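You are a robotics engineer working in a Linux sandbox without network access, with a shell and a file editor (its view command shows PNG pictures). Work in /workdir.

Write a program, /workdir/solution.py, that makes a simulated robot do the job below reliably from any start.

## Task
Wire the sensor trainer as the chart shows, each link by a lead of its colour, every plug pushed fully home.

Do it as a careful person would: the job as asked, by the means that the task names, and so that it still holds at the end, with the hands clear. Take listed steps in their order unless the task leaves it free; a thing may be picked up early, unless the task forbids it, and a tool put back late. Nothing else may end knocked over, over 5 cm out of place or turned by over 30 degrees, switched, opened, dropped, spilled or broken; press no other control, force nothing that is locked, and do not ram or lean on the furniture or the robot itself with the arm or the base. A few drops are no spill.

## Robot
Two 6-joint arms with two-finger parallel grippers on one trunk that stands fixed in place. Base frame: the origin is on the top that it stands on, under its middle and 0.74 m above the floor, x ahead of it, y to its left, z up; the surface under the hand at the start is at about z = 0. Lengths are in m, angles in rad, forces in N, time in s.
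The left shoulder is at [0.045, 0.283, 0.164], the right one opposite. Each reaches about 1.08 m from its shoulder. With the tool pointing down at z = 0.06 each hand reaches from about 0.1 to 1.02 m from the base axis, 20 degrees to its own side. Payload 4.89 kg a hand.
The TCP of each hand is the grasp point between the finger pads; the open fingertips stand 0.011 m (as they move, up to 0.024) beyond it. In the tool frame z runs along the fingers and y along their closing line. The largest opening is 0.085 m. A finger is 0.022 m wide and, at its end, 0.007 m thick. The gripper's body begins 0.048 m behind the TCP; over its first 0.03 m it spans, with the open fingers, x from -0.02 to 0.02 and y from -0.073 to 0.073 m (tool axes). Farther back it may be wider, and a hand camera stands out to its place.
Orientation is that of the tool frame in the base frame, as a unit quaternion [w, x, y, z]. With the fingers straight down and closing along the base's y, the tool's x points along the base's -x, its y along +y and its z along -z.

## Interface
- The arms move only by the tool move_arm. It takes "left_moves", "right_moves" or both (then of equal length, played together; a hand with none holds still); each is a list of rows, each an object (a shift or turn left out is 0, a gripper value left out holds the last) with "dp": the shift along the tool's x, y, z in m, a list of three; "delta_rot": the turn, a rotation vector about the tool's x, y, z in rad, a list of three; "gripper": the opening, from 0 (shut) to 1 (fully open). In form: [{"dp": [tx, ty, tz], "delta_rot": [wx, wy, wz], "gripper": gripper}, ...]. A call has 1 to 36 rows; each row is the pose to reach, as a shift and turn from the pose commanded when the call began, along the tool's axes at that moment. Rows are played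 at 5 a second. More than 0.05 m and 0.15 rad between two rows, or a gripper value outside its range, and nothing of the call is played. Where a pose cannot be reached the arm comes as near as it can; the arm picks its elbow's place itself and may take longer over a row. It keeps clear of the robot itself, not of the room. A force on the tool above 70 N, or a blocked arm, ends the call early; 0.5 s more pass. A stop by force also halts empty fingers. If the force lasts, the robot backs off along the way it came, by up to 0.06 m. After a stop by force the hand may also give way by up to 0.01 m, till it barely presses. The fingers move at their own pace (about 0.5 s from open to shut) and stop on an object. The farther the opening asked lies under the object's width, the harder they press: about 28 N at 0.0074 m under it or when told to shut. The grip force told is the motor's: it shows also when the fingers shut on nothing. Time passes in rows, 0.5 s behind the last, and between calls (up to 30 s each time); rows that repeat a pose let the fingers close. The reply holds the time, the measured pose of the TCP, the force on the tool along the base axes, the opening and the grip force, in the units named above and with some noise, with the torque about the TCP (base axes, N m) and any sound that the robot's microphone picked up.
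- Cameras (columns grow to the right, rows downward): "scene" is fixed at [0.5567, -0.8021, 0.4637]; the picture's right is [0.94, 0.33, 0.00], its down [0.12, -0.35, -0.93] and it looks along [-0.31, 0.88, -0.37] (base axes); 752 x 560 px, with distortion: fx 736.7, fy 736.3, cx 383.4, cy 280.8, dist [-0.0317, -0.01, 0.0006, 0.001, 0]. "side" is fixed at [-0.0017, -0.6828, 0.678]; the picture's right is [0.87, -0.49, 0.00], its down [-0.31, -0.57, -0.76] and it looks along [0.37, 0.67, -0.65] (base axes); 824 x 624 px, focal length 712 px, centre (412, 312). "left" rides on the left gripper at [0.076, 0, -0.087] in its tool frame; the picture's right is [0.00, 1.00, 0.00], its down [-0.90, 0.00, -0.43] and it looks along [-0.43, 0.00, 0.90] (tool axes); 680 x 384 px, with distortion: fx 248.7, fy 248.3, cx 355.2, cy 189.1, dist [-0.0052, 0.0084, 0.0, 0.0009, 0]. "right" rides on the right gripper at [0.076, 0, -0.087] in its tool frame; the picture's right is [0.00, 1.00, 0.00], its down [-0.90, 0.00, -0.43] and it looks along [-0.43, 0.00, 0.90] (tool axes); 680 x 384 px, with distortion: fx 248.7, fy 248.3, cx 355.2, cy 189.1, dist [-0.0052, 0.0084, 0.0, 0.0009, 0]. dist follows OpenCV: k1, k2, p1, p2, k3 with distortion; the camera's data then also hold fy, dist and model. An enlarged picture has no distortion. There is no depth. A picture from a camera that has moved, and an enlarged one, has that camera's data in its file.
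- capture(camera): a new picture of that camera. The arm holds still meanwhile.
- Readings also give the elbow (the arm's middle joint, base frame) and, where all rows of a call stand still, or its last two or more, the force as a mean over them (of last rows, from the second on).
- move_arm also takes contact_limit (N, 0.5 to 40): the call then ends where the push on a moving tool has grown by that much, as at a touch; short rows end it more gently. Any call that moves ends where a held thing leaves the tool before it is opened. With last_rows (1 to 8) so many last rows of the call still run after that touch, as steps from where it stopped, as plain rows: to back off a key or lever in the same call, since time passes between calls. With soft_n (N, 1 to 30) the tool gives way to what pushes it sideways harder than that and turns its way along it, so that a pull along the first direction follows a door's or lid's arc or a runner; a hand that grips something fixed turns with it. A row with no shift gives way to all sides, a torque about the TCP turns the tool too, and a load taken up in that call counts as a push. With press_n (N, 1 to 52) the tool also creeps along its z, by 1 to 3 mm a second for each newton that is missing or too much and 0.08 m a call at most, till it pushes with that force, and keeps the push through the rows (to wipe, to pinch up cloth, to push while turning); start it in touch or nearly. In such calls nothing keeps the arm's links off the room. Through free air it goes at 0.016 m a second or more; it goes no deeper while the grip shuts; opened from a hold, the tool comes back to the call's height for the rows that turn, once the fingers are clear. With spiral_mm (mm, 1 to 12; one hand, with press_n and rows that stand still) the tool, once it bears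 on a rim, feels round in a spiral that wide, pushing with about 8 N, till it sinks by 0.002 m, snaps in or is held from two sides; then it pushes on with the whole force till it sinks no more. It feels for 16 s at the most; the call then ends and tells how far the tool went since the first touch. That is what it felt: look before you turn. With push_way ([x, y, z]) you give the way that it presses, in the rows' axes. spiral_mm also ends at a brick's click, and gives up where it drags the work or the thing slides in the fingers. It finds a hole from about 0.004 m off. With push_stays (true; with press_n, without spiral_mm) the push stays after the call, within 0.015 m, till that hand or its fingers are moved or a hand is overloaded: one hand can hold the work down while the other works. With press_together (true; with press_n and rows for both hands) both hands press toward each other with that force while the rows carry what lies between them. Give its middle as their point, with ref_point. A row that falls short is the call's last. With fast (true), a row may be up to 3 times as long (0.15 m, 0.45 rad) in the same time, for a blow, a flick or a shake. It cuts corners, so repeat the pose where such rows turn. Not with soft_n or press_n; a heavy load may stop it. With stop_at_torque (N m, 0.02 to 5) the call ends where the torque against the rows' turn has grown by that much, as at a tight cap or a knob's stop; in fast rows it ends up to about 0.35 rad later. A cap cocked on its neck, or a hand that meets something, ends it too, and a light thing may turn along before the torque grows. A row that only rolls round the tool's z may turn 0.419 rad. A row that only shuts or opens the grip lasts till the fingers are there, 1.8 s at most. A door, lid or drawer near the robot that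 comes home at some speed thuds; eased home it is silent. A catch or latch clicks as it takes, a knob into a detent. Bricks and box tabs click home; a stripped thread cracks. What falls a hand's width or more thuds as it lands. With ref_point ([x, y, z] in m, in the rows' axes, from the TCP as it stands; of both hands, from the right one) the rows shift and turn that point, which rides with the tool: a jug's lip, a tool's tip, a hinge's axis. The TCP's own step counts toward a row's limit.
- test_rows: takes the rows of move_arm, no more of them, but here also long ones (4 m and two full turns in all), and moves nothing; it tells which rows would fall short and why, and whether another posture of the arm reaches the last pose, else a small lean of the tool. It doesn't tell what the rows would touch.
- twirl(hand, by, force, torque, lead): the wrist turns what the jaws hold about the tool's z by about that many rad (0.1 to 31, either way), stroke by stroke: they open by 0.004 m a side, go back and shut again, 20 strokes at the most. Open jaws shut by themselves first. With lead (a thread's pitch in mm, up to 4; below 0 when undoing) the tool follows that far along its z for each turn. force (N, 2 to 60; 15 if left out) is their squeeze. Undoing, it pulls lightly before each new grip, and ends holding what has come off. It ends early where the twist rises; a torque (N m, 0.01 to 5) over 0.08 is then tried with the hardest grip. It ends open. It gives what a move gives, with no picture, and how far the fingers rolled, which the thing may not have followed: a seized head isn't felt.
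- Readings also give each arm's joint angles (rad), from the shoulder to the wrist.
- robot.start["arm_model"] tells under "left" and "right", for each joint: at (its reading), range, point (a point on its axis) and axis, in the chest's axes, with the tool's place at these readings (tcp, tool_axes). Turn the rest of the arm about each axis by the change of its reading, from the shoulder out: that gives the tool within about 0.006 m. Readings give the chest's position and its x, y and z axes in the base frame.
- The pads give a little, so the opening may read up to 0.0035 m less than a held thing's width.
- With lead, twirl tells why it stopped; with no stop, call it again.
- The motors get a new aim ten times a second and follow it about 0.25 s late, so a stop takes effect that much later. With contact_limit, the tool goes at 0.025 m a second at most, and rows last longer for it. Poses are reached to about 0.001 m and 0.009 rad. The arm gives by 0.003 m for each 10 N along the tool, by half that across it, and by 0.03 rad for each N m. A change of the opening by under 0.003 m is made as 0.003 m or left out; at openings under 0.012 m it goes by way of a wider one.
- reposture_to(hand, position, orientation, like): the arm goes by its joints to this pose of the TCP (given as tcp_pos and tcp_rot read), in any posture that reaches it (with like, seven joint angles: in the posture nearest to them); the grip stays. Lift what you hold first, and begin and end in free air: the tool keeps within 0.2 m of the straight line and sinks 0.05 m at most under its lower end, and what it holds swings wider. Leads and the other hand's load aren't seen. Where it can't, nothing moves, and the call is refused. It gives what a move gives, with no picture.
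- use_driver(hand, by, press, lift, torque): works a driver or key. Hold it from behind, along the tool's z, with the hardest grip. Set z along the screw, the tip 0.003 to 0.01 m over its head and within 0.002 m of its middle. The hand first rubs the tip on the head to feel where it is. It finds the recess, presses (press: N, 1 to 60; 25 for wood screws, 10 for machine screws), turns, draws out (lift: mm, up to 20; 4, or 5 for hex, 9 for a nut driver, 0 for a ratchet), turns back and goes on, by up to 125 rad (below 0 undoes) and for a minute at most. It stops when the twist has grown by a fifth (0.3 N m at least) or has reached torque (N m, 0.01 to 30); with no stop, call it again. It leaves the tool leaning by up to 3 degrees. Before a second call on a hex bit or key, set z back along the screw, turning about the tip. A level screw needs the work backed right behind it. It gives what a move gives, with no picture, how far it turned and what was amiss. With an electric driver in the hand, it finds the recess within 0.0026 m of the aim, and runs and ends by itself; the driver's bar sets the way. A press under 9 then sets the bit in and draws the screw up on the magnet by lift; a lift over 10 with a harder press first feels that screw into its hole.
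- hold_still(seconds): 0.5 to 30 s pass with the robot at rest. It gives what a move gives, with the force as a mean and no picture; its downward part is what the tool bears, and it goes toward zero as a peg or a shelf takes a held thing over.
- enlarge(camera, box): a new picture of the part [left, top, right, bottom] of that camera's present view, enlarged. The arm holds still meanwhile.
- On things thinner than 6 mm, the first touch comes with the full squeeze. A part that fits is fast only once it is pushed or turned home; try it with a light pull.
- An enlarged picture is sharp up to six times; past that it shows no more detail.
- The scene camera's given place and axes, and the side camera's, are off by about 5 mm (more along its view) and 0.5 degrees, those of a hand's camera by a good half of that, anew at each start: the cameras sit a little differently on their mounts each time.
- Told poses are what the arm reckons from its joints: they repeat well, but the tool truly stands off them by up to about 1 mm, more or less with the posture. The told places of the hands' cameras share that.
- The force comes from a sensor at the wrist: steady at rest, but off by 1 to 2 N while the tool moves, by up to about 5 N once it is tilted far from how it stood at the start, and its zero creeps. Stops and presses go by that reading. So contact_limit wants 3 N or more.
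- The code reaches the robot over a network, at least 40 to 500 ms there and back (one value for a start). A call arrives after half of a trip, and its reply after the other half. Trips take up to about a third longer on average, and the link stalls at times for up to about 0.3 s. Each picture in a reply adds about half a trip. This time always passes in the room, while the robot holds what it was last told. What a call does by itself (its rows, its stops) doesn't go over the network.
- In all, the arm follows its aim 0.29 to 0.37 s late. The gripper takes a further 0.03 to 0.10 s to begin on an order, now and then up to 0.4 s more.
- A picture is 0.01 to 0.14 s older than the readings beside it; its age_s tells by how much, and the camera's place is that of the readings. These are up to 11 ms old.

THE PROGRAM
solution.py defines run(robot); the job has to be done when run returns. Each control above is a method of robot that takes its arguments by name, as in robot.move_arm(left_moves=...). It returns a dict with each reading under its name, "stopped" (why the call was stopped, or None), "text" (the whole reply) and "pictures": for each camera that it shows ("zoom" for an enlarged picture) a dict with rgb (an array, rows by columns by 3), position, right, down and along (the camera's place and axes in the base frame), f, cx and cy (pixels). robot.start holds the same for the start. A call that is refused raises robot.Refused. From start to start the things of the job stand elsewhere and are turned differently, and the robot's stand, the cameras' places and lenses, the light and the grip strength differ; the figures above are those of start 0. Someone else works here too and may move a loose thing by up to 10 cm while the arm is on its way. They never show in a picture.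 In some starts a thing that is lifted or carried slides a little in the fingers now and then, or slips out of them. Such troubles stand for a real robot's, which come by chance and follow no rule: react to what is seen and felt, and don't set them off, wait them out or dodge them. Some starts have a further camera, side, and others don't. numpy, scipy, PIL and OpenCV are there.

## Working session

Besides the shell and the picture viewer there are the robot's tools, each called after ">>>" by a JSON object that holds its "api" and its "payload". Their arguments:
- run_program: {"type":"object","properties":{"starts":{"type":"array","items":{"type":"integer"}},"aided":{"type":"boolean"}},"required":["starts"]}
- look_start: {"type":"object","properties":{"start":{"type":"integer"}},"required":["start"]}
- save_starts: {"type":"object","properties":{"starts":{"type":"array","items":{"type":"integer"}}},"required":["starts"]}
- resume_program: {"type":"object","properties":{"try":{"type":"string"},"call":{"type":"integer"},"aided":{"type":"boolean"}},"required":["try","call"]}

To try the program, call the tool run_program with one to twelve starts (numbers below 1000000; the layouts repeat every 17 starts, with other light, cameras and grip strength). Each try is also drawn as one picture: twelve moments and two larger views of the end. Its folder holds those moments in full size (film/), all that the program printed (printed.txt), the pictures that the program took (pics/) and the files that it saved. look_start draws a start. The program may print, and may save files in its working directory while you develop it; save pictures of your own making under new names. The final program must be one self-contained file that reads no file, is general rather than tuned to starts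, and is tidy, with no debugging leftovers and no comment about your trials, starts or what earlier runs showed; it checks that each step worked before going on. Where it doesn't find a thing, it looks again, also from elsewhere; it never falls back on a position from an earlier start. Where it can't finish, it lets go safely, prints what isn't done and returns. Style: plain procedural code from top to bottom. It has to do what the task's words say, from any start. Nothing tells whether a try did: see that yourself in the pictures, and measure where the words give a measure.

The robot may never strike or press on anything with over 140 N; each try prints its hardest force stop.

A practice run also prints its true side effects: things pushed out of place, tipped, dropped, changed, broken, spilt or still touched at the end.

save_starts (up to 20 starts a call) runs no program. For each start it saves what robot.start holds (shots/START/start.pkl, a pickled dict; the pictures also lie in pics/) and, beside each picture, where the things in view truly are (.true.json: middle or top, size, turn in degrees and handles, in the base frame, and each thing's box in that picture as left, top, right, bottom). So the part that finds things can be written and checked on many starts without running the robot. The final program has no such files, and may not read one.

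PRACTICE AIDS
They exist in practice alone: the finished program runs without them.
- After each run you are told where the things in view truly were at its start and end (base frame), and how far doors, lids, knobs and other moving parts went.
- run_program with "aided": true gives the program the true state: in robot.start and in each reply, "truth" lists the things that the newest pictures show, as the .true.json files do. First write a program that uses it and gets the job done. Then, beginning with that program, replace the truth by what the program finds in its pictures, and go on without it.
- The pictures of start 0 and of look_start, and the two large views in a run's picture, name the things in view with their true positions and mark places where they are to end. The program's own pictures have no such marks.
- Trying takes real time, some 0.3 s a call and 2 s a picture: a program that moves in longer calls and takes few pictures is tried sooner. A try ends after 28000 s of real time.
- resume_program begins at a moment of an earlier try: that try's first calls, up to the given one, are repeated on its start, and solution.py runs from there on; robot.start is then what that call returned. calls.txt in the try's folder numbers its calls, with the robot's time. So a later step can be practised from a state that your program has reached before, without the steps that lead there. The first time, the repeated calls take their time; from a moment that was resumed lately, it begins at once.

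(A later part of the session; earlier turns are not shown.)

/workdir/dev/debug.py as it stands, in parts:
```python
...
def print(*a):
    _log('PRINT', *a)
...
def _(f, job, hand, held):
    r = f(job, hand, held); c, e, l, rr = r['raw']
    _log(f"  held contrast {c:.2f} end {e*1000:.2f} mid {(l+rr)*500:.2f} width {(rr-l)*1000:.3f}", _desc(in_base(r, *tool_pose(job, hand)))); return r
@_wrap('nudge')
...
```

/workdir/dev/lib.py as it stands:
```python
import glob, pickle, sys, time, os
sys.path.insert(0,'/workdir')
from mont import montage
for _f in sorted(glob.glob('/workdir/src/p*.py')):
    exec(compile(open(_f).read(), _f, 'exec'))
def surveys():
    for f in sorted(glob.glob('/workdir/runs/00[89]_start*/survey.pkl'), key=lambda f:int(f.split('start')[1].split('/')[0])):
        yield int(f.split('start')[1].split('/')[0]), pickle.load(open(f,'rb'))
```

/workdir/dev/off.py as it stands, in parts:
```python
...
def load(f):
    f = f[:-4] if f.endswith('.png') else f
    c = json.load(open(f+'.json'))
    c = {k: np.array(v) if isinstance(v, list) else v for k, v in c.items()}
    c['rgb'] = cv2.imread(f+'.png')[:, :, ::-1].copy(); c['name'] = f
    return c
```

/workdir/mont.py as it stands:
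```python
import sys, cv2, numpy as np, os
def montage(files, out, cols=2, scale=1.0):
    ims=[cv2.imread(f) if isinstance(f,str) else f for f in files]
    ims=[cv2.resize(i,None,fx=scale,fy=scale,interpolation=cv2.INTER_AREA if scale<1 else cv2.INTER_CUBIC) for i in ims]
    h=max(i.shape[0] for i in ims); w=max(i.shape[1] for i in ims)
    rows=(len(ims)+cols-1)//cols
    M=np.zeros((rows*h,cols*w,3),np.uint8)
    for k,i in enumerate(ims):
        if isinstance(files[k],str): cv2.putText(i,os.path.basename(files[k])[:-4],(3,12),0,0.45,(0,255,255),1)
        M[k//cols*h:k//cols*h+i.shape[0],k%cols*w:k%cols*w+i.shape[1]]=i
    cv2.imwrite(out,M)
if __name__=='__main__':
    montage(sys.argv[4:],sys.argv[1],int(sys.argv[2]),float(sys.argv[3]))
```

View /workdir/tmp/c.png

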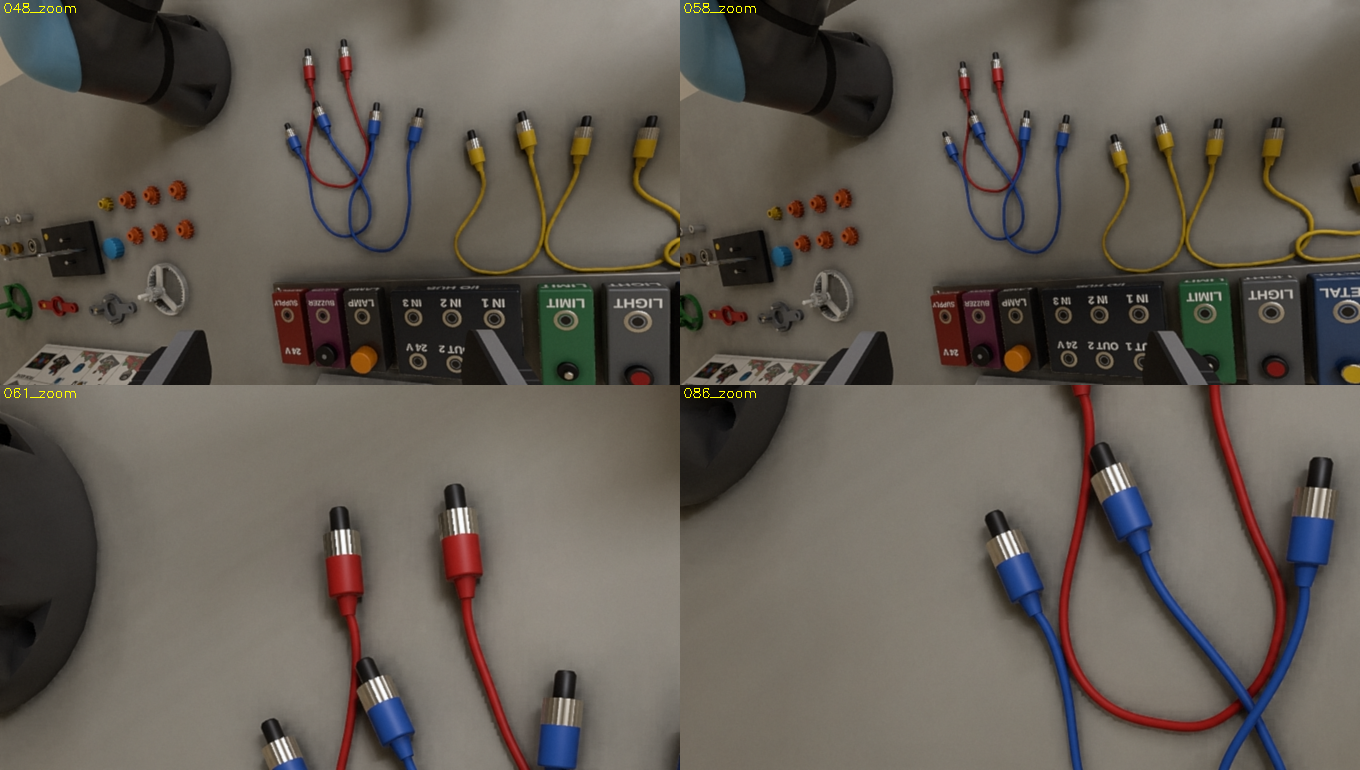

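```bash
cd /workdir && python3 mont.py tmp/c.png 3 0.66 runs/011_start0/pics/0{63,88,43}_zoom.png $(ls runs/011_start12/pics/*zoom.png | sed -n '41,49p')
```

```text
(no output)
```

View /workdir/tmp/c.png

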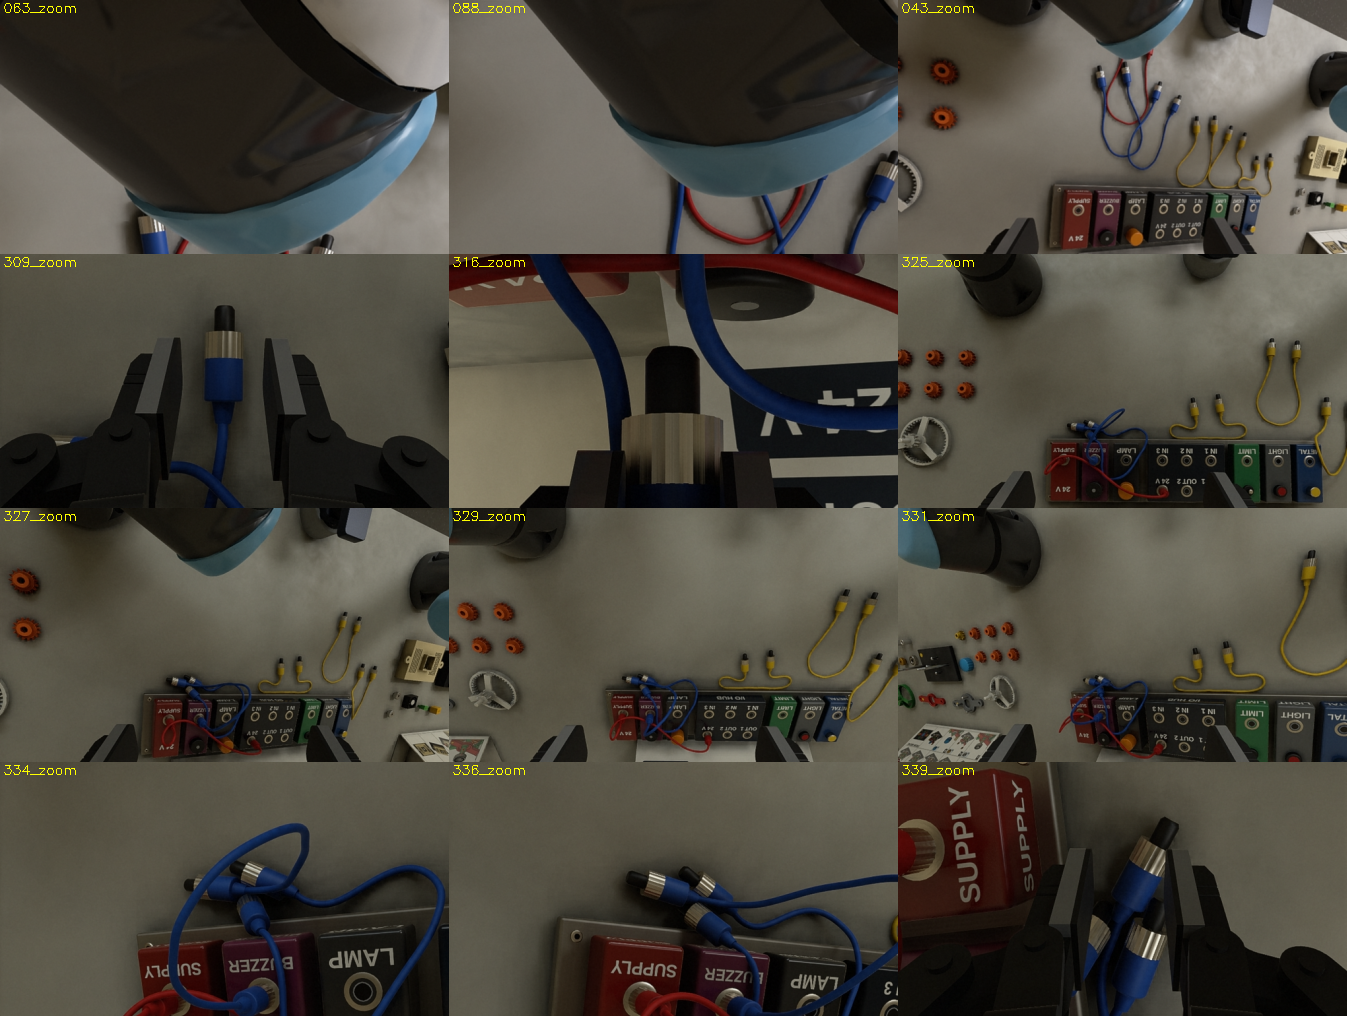

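```bash
cd /workdir && cat > dev/crop.py <<'EOF'
import sys,glob,cv2
sys.path.insert(0,'/workdir')
from mont import montage
# crop.py run view cols scale n1 n2 ...
run,view,cols,scale=sys.argv[1],int(sys.argv[2]),int(sys.argv[3]),float(sys.argv[4])
fs=[f'/workdir/runs/{run}/sv{int(n):02d}.jpg' for n in sys.argv[5:]] or sorted(glob.glob(f'/workdir/runs/{run}/sv*.jpg'))
ims=[]
for f in fs:
    im=cv2.imread(f); im=im[view//2*385:view//2*385+385,view%2*680:view%2*680+680].copy()
    cv2.putText(im,f[-8:-4],(5,25),0,0.9,(0,255,255),2); ims.append(im)
montage(ims,'/workdir/tmp/d.png',cols,scale)
EOF
python3 dev/crop.py 011_start12 0 3 0.75 2 3 6 7 10 12 14 17 19
```

```text
(no output)
```

View /workdir/tmp/d.png

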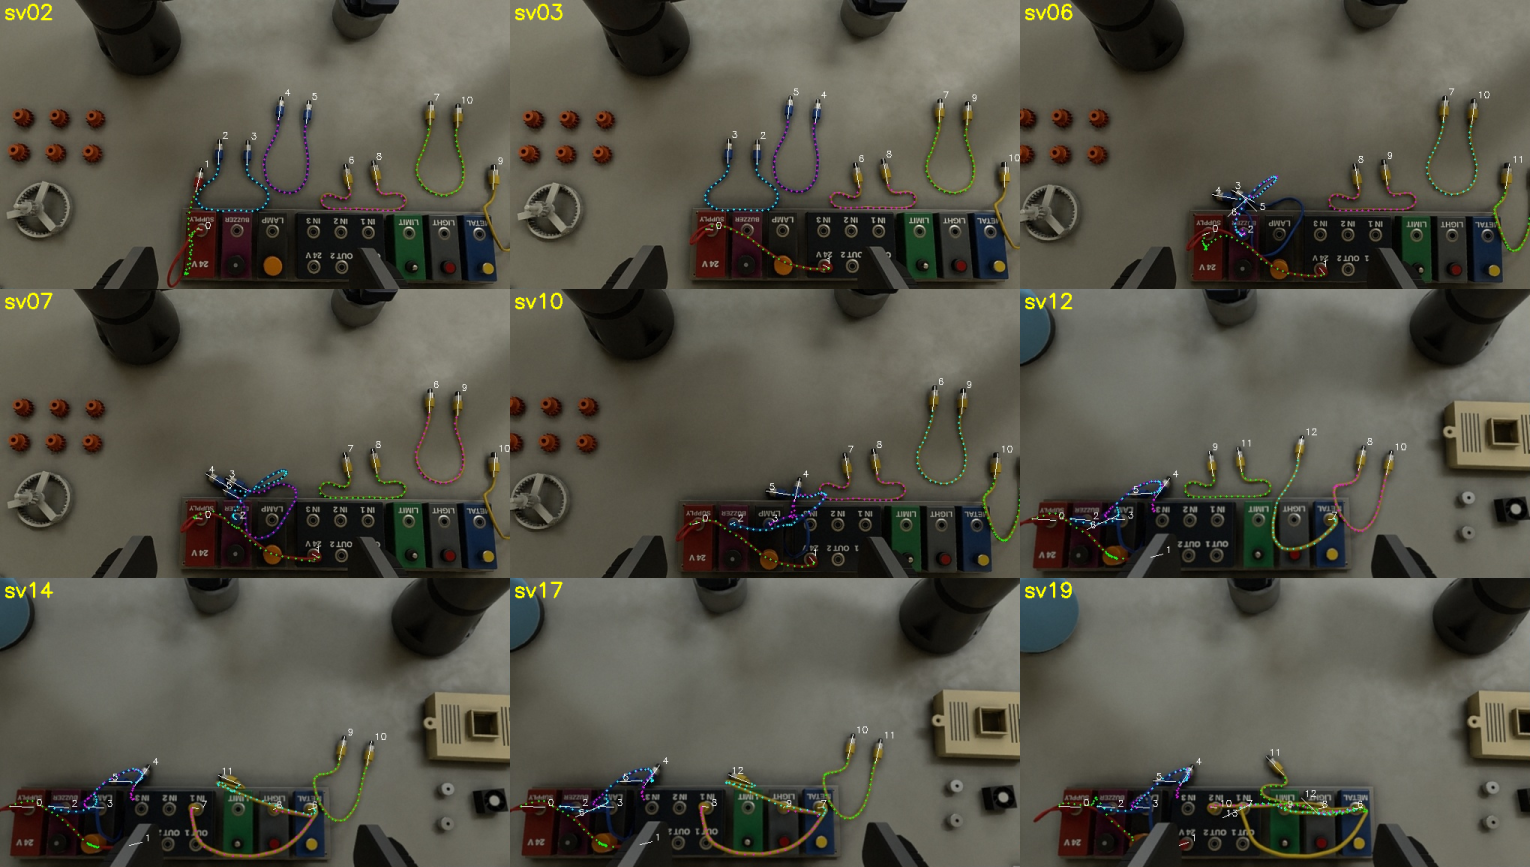

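```bash
cd /workdir && for s in 0 4 12 14; do echo == $s; grep -A1 "held contrast" runs/011_start$s/log.txt | grep -v '^--' | paste - - | sed -E 's/ lk \[[^]]*\]//; s/ hd [-0-9]+ tilt 0//; s/\[[0-9]+ [0-9]+s\]//2; s/held contrast //; s/nudge -7.0//; s/ T \[.*//; s/ +/ /g; s/\[[0-9]+, [-0-9]+, [0-9]+\]//' | cut -c1-160 | head -14; done; awk -F'[][ ]' '$2>=291 && $2<=300' runs/011_start14/log.txt | grep -v " plug [0-9]" | cut -c1-170;  awk -F'[][ ]' '$2>=102 && $2<=113' runs/011_start0/log.txt | grep -v " plug [0-9]" | cut -c1-170
```

```text
== 0
[116 218s] 1.51 end -1.32 mid 0.50 width 8.166 blue  TRUE err [0.2, 0.8, 0.2] hd -12 tilt 1	 went [-0.6, -0.4, -5.7] dF [0.1, -0.2, 4.5]
[145 264s] 1.42 end -0.29 mid 0.50 width 8.298 blue  TRUE err [0.1, 1.3, -0.6] hd -10 tilt 5	 went [0.5, 0.2, -5.8] dF [0.5, -0.9, 4.0]
[202 374s] 1.86 end -0.18 mid -0.91 width 8.366 yellow  TRUE err [0.1, -0.6, -0.9] hd -4 tilt 1	 went [0.0, -0.1, -5.8] dF [0.6, 0.2, 3.2]
[230 429s] 2.09 end 0.90 mid -0.77 width 8.400 yellow  TRUE err [-0.2, 0.0, -0.5] hd -49 tilt 2	 went [-0.2, -0.4, -5.8] dF [-0.6, -0.2, 3.3]
[258 490s] 2.29 end -0.61 mid -0.73 width 8.451 yellow  TRUE err [0.1, -0.5, -0.5] hd 6 tilt 0	 went [0.5, -0.6, -5.6] dF [0.4, 0.2, 3.8]
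[286 551s] 2.22 end -0.48 mid -0.60 width 8.431 yellow  TRUE err [-1.0, 0.3, -0.1] hd 38 tilt 2	 went [0.1, -0.2, -5.8] dF [0.5, 0.8, 3.7]
[314 612s] 1.71 end 0.34 mid -1.01 width 8.449 yellow  TRUE err [-0.7, -0.7, 0.0] hd -7 tilt 1	 went [-0.2, -0.1, -5.3] dF [0.5, 0.1, 3.3]
[342 678s] 2.25 end 0.06 mid -0.29 width 8.405 yellow  TRUE err [-0.6, -0.2, -0.7] hd 8 tilt 1	 went [0.5, 0.3, -5.9] dF [0.6, 1.4, 2.8]
== 4
[52 110s] 1.19 end -1.02 mid -0.65 width 8.101 red 	 went [0.1, -0.1, -6.2] dF [0.7, -0.1, 3.0]
[80 173s] 1.82 end -0.09 mid -0.66 width 7.989 red 	 went [0.0, 0.4, -5.7] dF [-0.7, 0.7, 4.7]
[126 269s] 1.40 end -0.46 mid -0.27 width 8.037 blue  TRUE err [-1.0, -0.5, -0.4] hd -1 tilt 1	 went [0.6, 0.0, -5.8] dF [0.1, -0.3, 2.0]
[154 330s] 2.17 end -0.59 mid -1.17 width 8.362 blue  TRUE err [-0.1, -0.6, -0.2] hd -4 tilt 2	 went [-0.1, -0.1, -5.6] dF [0.6, -0.9, 2.3]
[203 439s] 1.43 end -0.69 mid -0.90 width 8.241 blue  TRUE err [-0.9, -0.7, 0.4] hd -5 tilt 1	 went [-0.2, -0.4, -5.5] dF [-1.0, -1.7, 3.0]
[231 505s] 2.29 end 0.26 mid -0.64 width 8.229 blue  TRUE err [-0.8, -0.5, -0.1] hd -4 tilt 2	 went [-0.4, 0.7, -5.1] dF [-0.1, -1.6, 3.4]
[265 582s] 2.07 end -0.56 mid 1.09 width 8.175 yellow  TRUE err [-0.8, 0.8, 0.8] hd 27 tilt 1	 went [-0.1, -0.4, -5.2] dF [-2.3, 0.5, 3.2]
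[293 653s] 1.08 end -0.07 mid 0.47 width 10.542 yellow  TRUE err [-0.2, -0.0, 1.3] hd 31 tilt 5	 went [-0.2, 0.0, -3.0] dF [-0.3, -0.2, 10.3]
[335 746s] 2.18 end -1.60 mid 1.29 width 8.189 yellow  TRUE err [-0.0, 1.2, 1.3] hd 12 tilt 1	 went [0.2, -0.2, -6.0] dF [-2.8, -0.3, 3.8]
[363 816s] 0.87 end -1.94 mid 0.78 width 10.526 yellow  TRUE err [1.3, 0.8, -0.1] hd 45 tilt 2	 went [0.6, -1.3, -5.3] dF [1.6, -3.2, 2.6]
[391 886s] 1.43 end -2.53 mid 1.24 width 8.112 yellow  TRUE err [0.1, 1.5, -0.6] hd 0 tilt 0	 went [-0.3, -0.2, -6.3] dF [-0.2, -0.1, 2.3]
[419 960s] 0.93 end -2.44 mid 0.25 width 10.616 yellow  TRUE err [1.5, -0.2, -0.3] hd -36 tilt 2	 went [0.5, -0.9, -5.7] dF [2.1, -3.3, 4.0]
== 12
[57 88s] 1.77 end -1.50 mid -0.25 width 8.255 red 	 went [0.4, 0.3, -5.5] dF [0.6, 0.3, 3.8]
[85 140s] 2.28 end -1.33 mid -0.23 width 8.236 red  hd -153 tilt 1	 went [0.0, -0.3, -5.5] dF [-0.3, -1.6, 3.7]
[113 191s] 1.91 end -1.01 mid -0.43 width 8.233 blue  TRUE err [-1.0, 0.3, 1.1] hd -16 tilt 1	 went [0.0, -0.3, -5.9] dF [0.2, -0.2, 4.5]
[142 234s] 1.77 end -0.10 mid 0.51 width 8.290 blue  TRUE err [-0.7, 0.7, 0.2] hd -15 tilt 1	 went [-0.2, 0.0, -5.2] dF [0.2, 0.5, 4.2]
[194 320s] 1.14 end -1.68 mid -0.29 width 8.304 blue  TRUE err [-1.1, 0.7, -0.1] hd -8 tilt 1	 went [-0.3, -0.4, -5.9] dF [-0.3, -0.6, 4.8]
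[223 363s] 1.67 end 0.37 mid 0.44 width 8.361 blue  TRUE err [-0.5, 0.3, 0.0] hd -8 tilt 3	 went [0.2, -0.5, -5.7] dF [0.1, -0.2, 4.3]
[275 454s] 1.81 end -1.43 mid -0.18 width 8.303 blue  TRUE err [-0.3, 0.2, 0.5] hd 208 tilt 1	 went [-0.5, 0.3, -5.7] dF [-0.4, 0.0, 3.9]
[322 556s] 2.05 end 1.58 mid 1.24 width 7.843 blue  TRUE err [-2.2, 4.0, 2.3] hd -9 tilt 15	 went [0.0, 1.0, -1.4] dF [-1.5, -0.2, 17.7]
[351 599s] 1.92 end 0.20 mid -1.57 width 7.812 blue  TRUE err [-2.8, 2.6, 2.3] hd -9 tilt 17	 went [-0.1, 0.9, -1.5] dF [-3.7, -1.4, 16.7]
[407 695s] 1.15 end 12.27 mid -0.15 width 9.761 blue  TRUE err [0.7, 0.2, -1.4] hd 189 tilt 19	 went [0.0, -0.1, -4.8] dF [0.4, 0.1, 5.4]
[436 738s] 0.64 end 10.04 mid 0.04 width 8.456 blue  TRUE err [0.7, 0.3, 8.4] hd 188 tilt 19	 went [-0.3, 0.0, -0.3] dF [-2.2, 0.3, 18.5]
[475 807s] 1.36 end -0.67 mid -0.17 width 8.035 blue  TRUE err [-0.8, 0.1, 0.9] hd 227 tilt 1	 >> stops so far: 2, the hardest at 72 N
[523 906s] 1.88 end -0.51 mid -0.91 width 8.287 yellow  TRUE err [-0.4, -1.0, -0.6] hd 7 tilt 1	 >> stops so far: 2, the hardest at 72 N
[551 966s] 2.14 end -0.51 mid -0.99 width 8.357 yellow  TRUE err [-1.0, -1.2, 0.2] hd 40 tilt 1	 >> stops so far: 2, the hardest at 72 N
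== 14
[55 105s] 1.79 end -1.16 mid -0.98 width 8.088 red 	 went [0.2, 0.2, -5.4] dF [-1.0, 0.4, 3.4]
[83 165s] 1.99 end -1.04 mid -0.35 width 7.927 red 	 went [-0.5, -0.4, -5.8] dF [-2.6, 1.0, 5.1]
[112 215s] 1.77 end 0.01 mid -0.19 width 7.978 red 	 went [0.1, -0.5, -6.0] dF [2.2, -1.7, 3.7]
[140 280s] 0.99 end -0.83 mid -0.64 width 8.259 blue  TRUE err [-0.2, -0.6, -0.2] hd -13 tilt 1	 went [-0.4, 0.0, -5.7] dF [-0.1, -0.5, 3.7]
[168 341s] 2.29 end -0.32 mid -0.66 width 8.151 blue  TRUE err [0.2, -0.7, -0.0] hd -36 tilt 1	 went [-0.4, -0.2, -5.2] dF [-0.7, -0.6, 3.1]
[196 402s] 1.44 end -1.17 mid -0.80 width 7.959 blue  TRUE err [-0.3, -1.5, -0.2] hd -4 tilt 1	 went [-0.1, -0.4, -4.8] dF [-0.3, -1.0, 4.9]
[230 475s] 2.29 end -0.39 mid -0.31 width 8.230 blue  TRUE err [-0.4, -0.9, 0.3] hd -40 tilt 1	 went [-0.4, 0.6, -5.2] dF [-0.6, -0.6, 3.0]
[261 548s] 1.94 end -0.39 mid 1.10 width 8.319 yellow  TRUE err [-0.1, 1.6, 0.1] hd 13 tilt 1	 went [0.4, 0.0, -6.2] dF [1.8, -0.1, 2.8]
[324 703s] 1.67 end 0.74 mid 1.62 width 8.349 yellow  TRUE err [-0.8, 1.6, -0.2] hd 38 tilt 1	 went [0.3, -0.3, -6.4] dF [1.2, 3.0, 4.4]
[367 794s] 0.93 end -0.38 mid -0.45 width 10.410 yellow  TRUE err [-0.9, -0.4, -0.1] hd 60 tilt 2	 went [0.4, -0.6, -6.6] dF [0.2, -1.3, 2.7]
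[395 862s] 2.12 end 0.25 mid 0.52 width 8.385 yellow  TRUE err [-1.0, 0.8, -0.8] hd -4 tilt 1	 went [0.1, -0.3, -6.0] dF [0.4, -0.1, 3.9]
[423 930s] 0.89 end 0.01 mid -0.38 width 10.275 yellow  TRUE err [-0.5, -0.3, 0.3] hd 52 tilt 2	 went [0.3, -0.8, -5.6] dF [1.2, -2.3, 3.5]
[291 621s] SURVEY 10 left
[291 621s]   leads [(3, 5, 27.1, 320), (2, 4, 32.4, 310), (9, 10, 6.8, 315), (7, 11, 7.4, 315), (6, 8, 42.6, 345)]
[291 621s] TARGET yellow  [371, 193, 12] hd 3 tilt 69 lk [0.55, 0.13, 0.84] TRUE err [-0.6, 1.0, 0.6] hd 48 tilt 70
[295 639s]   look 2 yellow  [371, 193, 11] hd 4 tilt 71 lk [0.75, 0.15, 0.81] TRUE err [-0.6, 1.0, 0.1] hd 48 tilt 70
[295 639s]   inspect yellow  [371, 193, 11] hd 4 tilt 72 lk [0.75, 0.15, 0.81] TRUE err [-0.7, 1.0, 0.4] hd 48 tilt 70
[295 639s]    grips [377.0, 193.4, 13.2] [([1.0, 0.35, 0.027, 0.0], 25.5)] 0.1s
[298 644s]   look 1 yellow  [372, 193, 11] hd 2 tilt 72 lk [0.62, 0.13, 0.84] TRUE err [-0.4, 1.0, 0.5] hd 48 tilt 70
[300 648s]    >> stopped in row 7 (left hand): the force on the tool changed by as much as was asked; the commanded pose now lies on the row's line, as far along as the t
[300 648s] PRINT Trying again: the fingers do not get down beside the plug.
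[102 188s] SURVEY 7 right
[102 188s]   leads [(2, 3, 7.4, 315), (0, 1, 7.6, 315), (6, 9, 12.6, 320), (5, 8, 10.3, 300), (4, 7, 8.1, 310)]
[102 188s]    grips [215.4, -86.4, 7.8] [([0.8, 0.0, 0.027, 0.0], 0.2)] 0.0s
[102 188s]    grips [198.1, -135.2, 9.0] [([0.8, 0.0, 0.027, 0.0], 0.0)] 0.0s
[102 188s]    grips [177.3, -203.3, 7.7] [([0.8, 0.0, 0.027, 0.0], 0.2)] 0.0s
[102 188s]    grips [194.8, -251.7, 7.7] [([0.8, 0.0, 0.027, 0.0], 0.2)] 0.0s
[102 188s] TARGET blue  [192, -134, 9] hd -13 tilt 86 lk [0.19, 0.15, 0.74] TRUE err [1.2, 0.1, 0.6] hd -14 tilt 87
[106 199s]   look 2 blue  [192, -134, 8] hd -13 tilt 88 lk [0.43, 0.17, 0.82] TRUE err [1.0, 0.1, -0.2] hd -14 tilt 87
[106 199s]   inspect blue  [192, -134, 8] hd -13 tilt 89 lk [0.43, 0.17, 0.82] TRUE err [1.0, 0.1, -0.1] hd -14 tilt 87
[106 199s]    grips [197.9, -135.3, 8.1] [([0.8, 0.0, 0.027, 0.0], 0.1)] 0.0s
[109 204s]   look 1 blue  [192, -134, 8] hd -13 tilt 89 lk [0.38, 0.16, 0.79] TRUE err [1.3, -0.0, -0.0] hd -14 tilt 87
[111 209s]    >> stopped in row 8 (right hand): the force on the tool changed by as much as was asked; the commanded pose now lies on the row's line, as far along as the 
[113 213s]   picked tip [13.8, -0.0, 40.8] w 0.0148 27.1
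```

```bash
cd /workdir && cat > dev/t2.py <<'EOF'
from lib import *
import collections
R=collections.defaultdict(list)
for f in sorted(glob.glob('/workdir/runs/011_*/sv*.pkl')):
    o=pickle.load(open(f,'rb'))
    for p in o['plugs']:
        if p['socket']: R[p['socket'],o['hand']].append(p['likeness'])
for k,v in sorted(R.items()): v=np.array(v); print(k,len(v),v.min(0).round(2)[1:],np.median(v,0).round(2)[1:])
EOF
cd dev; python3 t2.py; cd ..; for s in 0 4 14 12; do echo == $s; grep "inspect" runs/011_start$s/log.txt | grep -v "tilt 90 lk" | sed -E 's/.*inspect //; s/ lk.*//' | tr '\n' ';'; echo; done; python3 dev/crop.py 011_start4 0 3 0.75 4 7 9 11 13 14
```

```text
('24 V', 'left') 25 [-0.12  0.23] [0.01 0.86]
('24 V', 'right') 17 [-0.03  0.46] [0.03 0.85]
('BUZZER', 'left') 25 [-0.1   0.47] [0.15 0.52]
('BUZZER', 'right') 12 [0.09 0.45] [0.15 0.54]
('IN 1', 'left') 17 [-0.59  0.91] [-0.35  0.95]
('IN 2', 'left') 4 [-0.49  0.95] [-0.39  0.95]
('IN 3', 'left') 9 [-0.45  0.95] [-0.38  0.96]
('LAMP', 'left') 25 [-0.08  0.79] [0.08 0.85]
('LAMP', 'right') 3 [0.07 0.76] [0.08 0.78]
('LIGHT', 'left') 18 [-0.47  0.86] [-0.29  0.9 ]
('LIMIT', 'left') 8 [-0.84  0.82] [-0.39  0.89]
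('METAL', 'left') 28 [-0.23  0.69] [-0.12  0.78]
('OUT 1', 'left') 16 [0.02 0.32] [0.06 0.82]
('OUT 2', 'left') 16 [0.05 0.2 ] [0.08 0.68]
('OUT 2', 'right') 5 [-0.21  0.77] [0.07 0.82]
('SUPPLY', 'left') 25 [-0.48  0.81] [-0.42  0.85]
('SUPPLY', 'right') 20 [-0.34  0.76] [-0.24  0.92]
== 0
blue  [192, -134, 8] hd -13 tilt 89;yellow  [367, 196, 10] hd 9 tilt 77;yellow  [367, 90, 17] hd -7 tilt 48;yellow  [330, -2, 13] hd 4 tilt 64;
== 4
red  [336, -228, 9] hd 15 tilt 83;blue  [380, -99, 19] hd -0 tilt 41;blue  [316, -2, 11] hd -7 tilt 73;yellow  [306, 250, 10] hd -24 tilt 82;yellow  [352, 155, 15] hd 1 tilt 54;yellow  [371, 152, 17] hd 40 tilt 48;
== 14
red  [372, -261, 11] hd 7 tilt 73;blue  [345, -210, 11] hd 54 tilt 72;blue  [364, -106, 18] hd 21 tilt 48;yellow  [371, 193, 11] hd 4 tilt 72;yellow  [358, 108, 17] hd -7 tilt 49;yellow  [337, 51, 14] hd -5 tilt 61;
== 12
red  [338, -297, 9] hd -8 tilt 83;blue  [365, -263, 9] hd 82 tilt 85;blue  [382, -240, 23] hd 61 tilt 65;blue  [406, -165, 50] hd 106 tilt 77;blue  [403, -167, 57] hd 30 tilt 47;blue  [370, -118, 12] hd -15 tilt 70;yellow  [296, 129, 10] hd -11 tilt 82;yellow  [357, 123, 15] hd -17 tilt 57;
```

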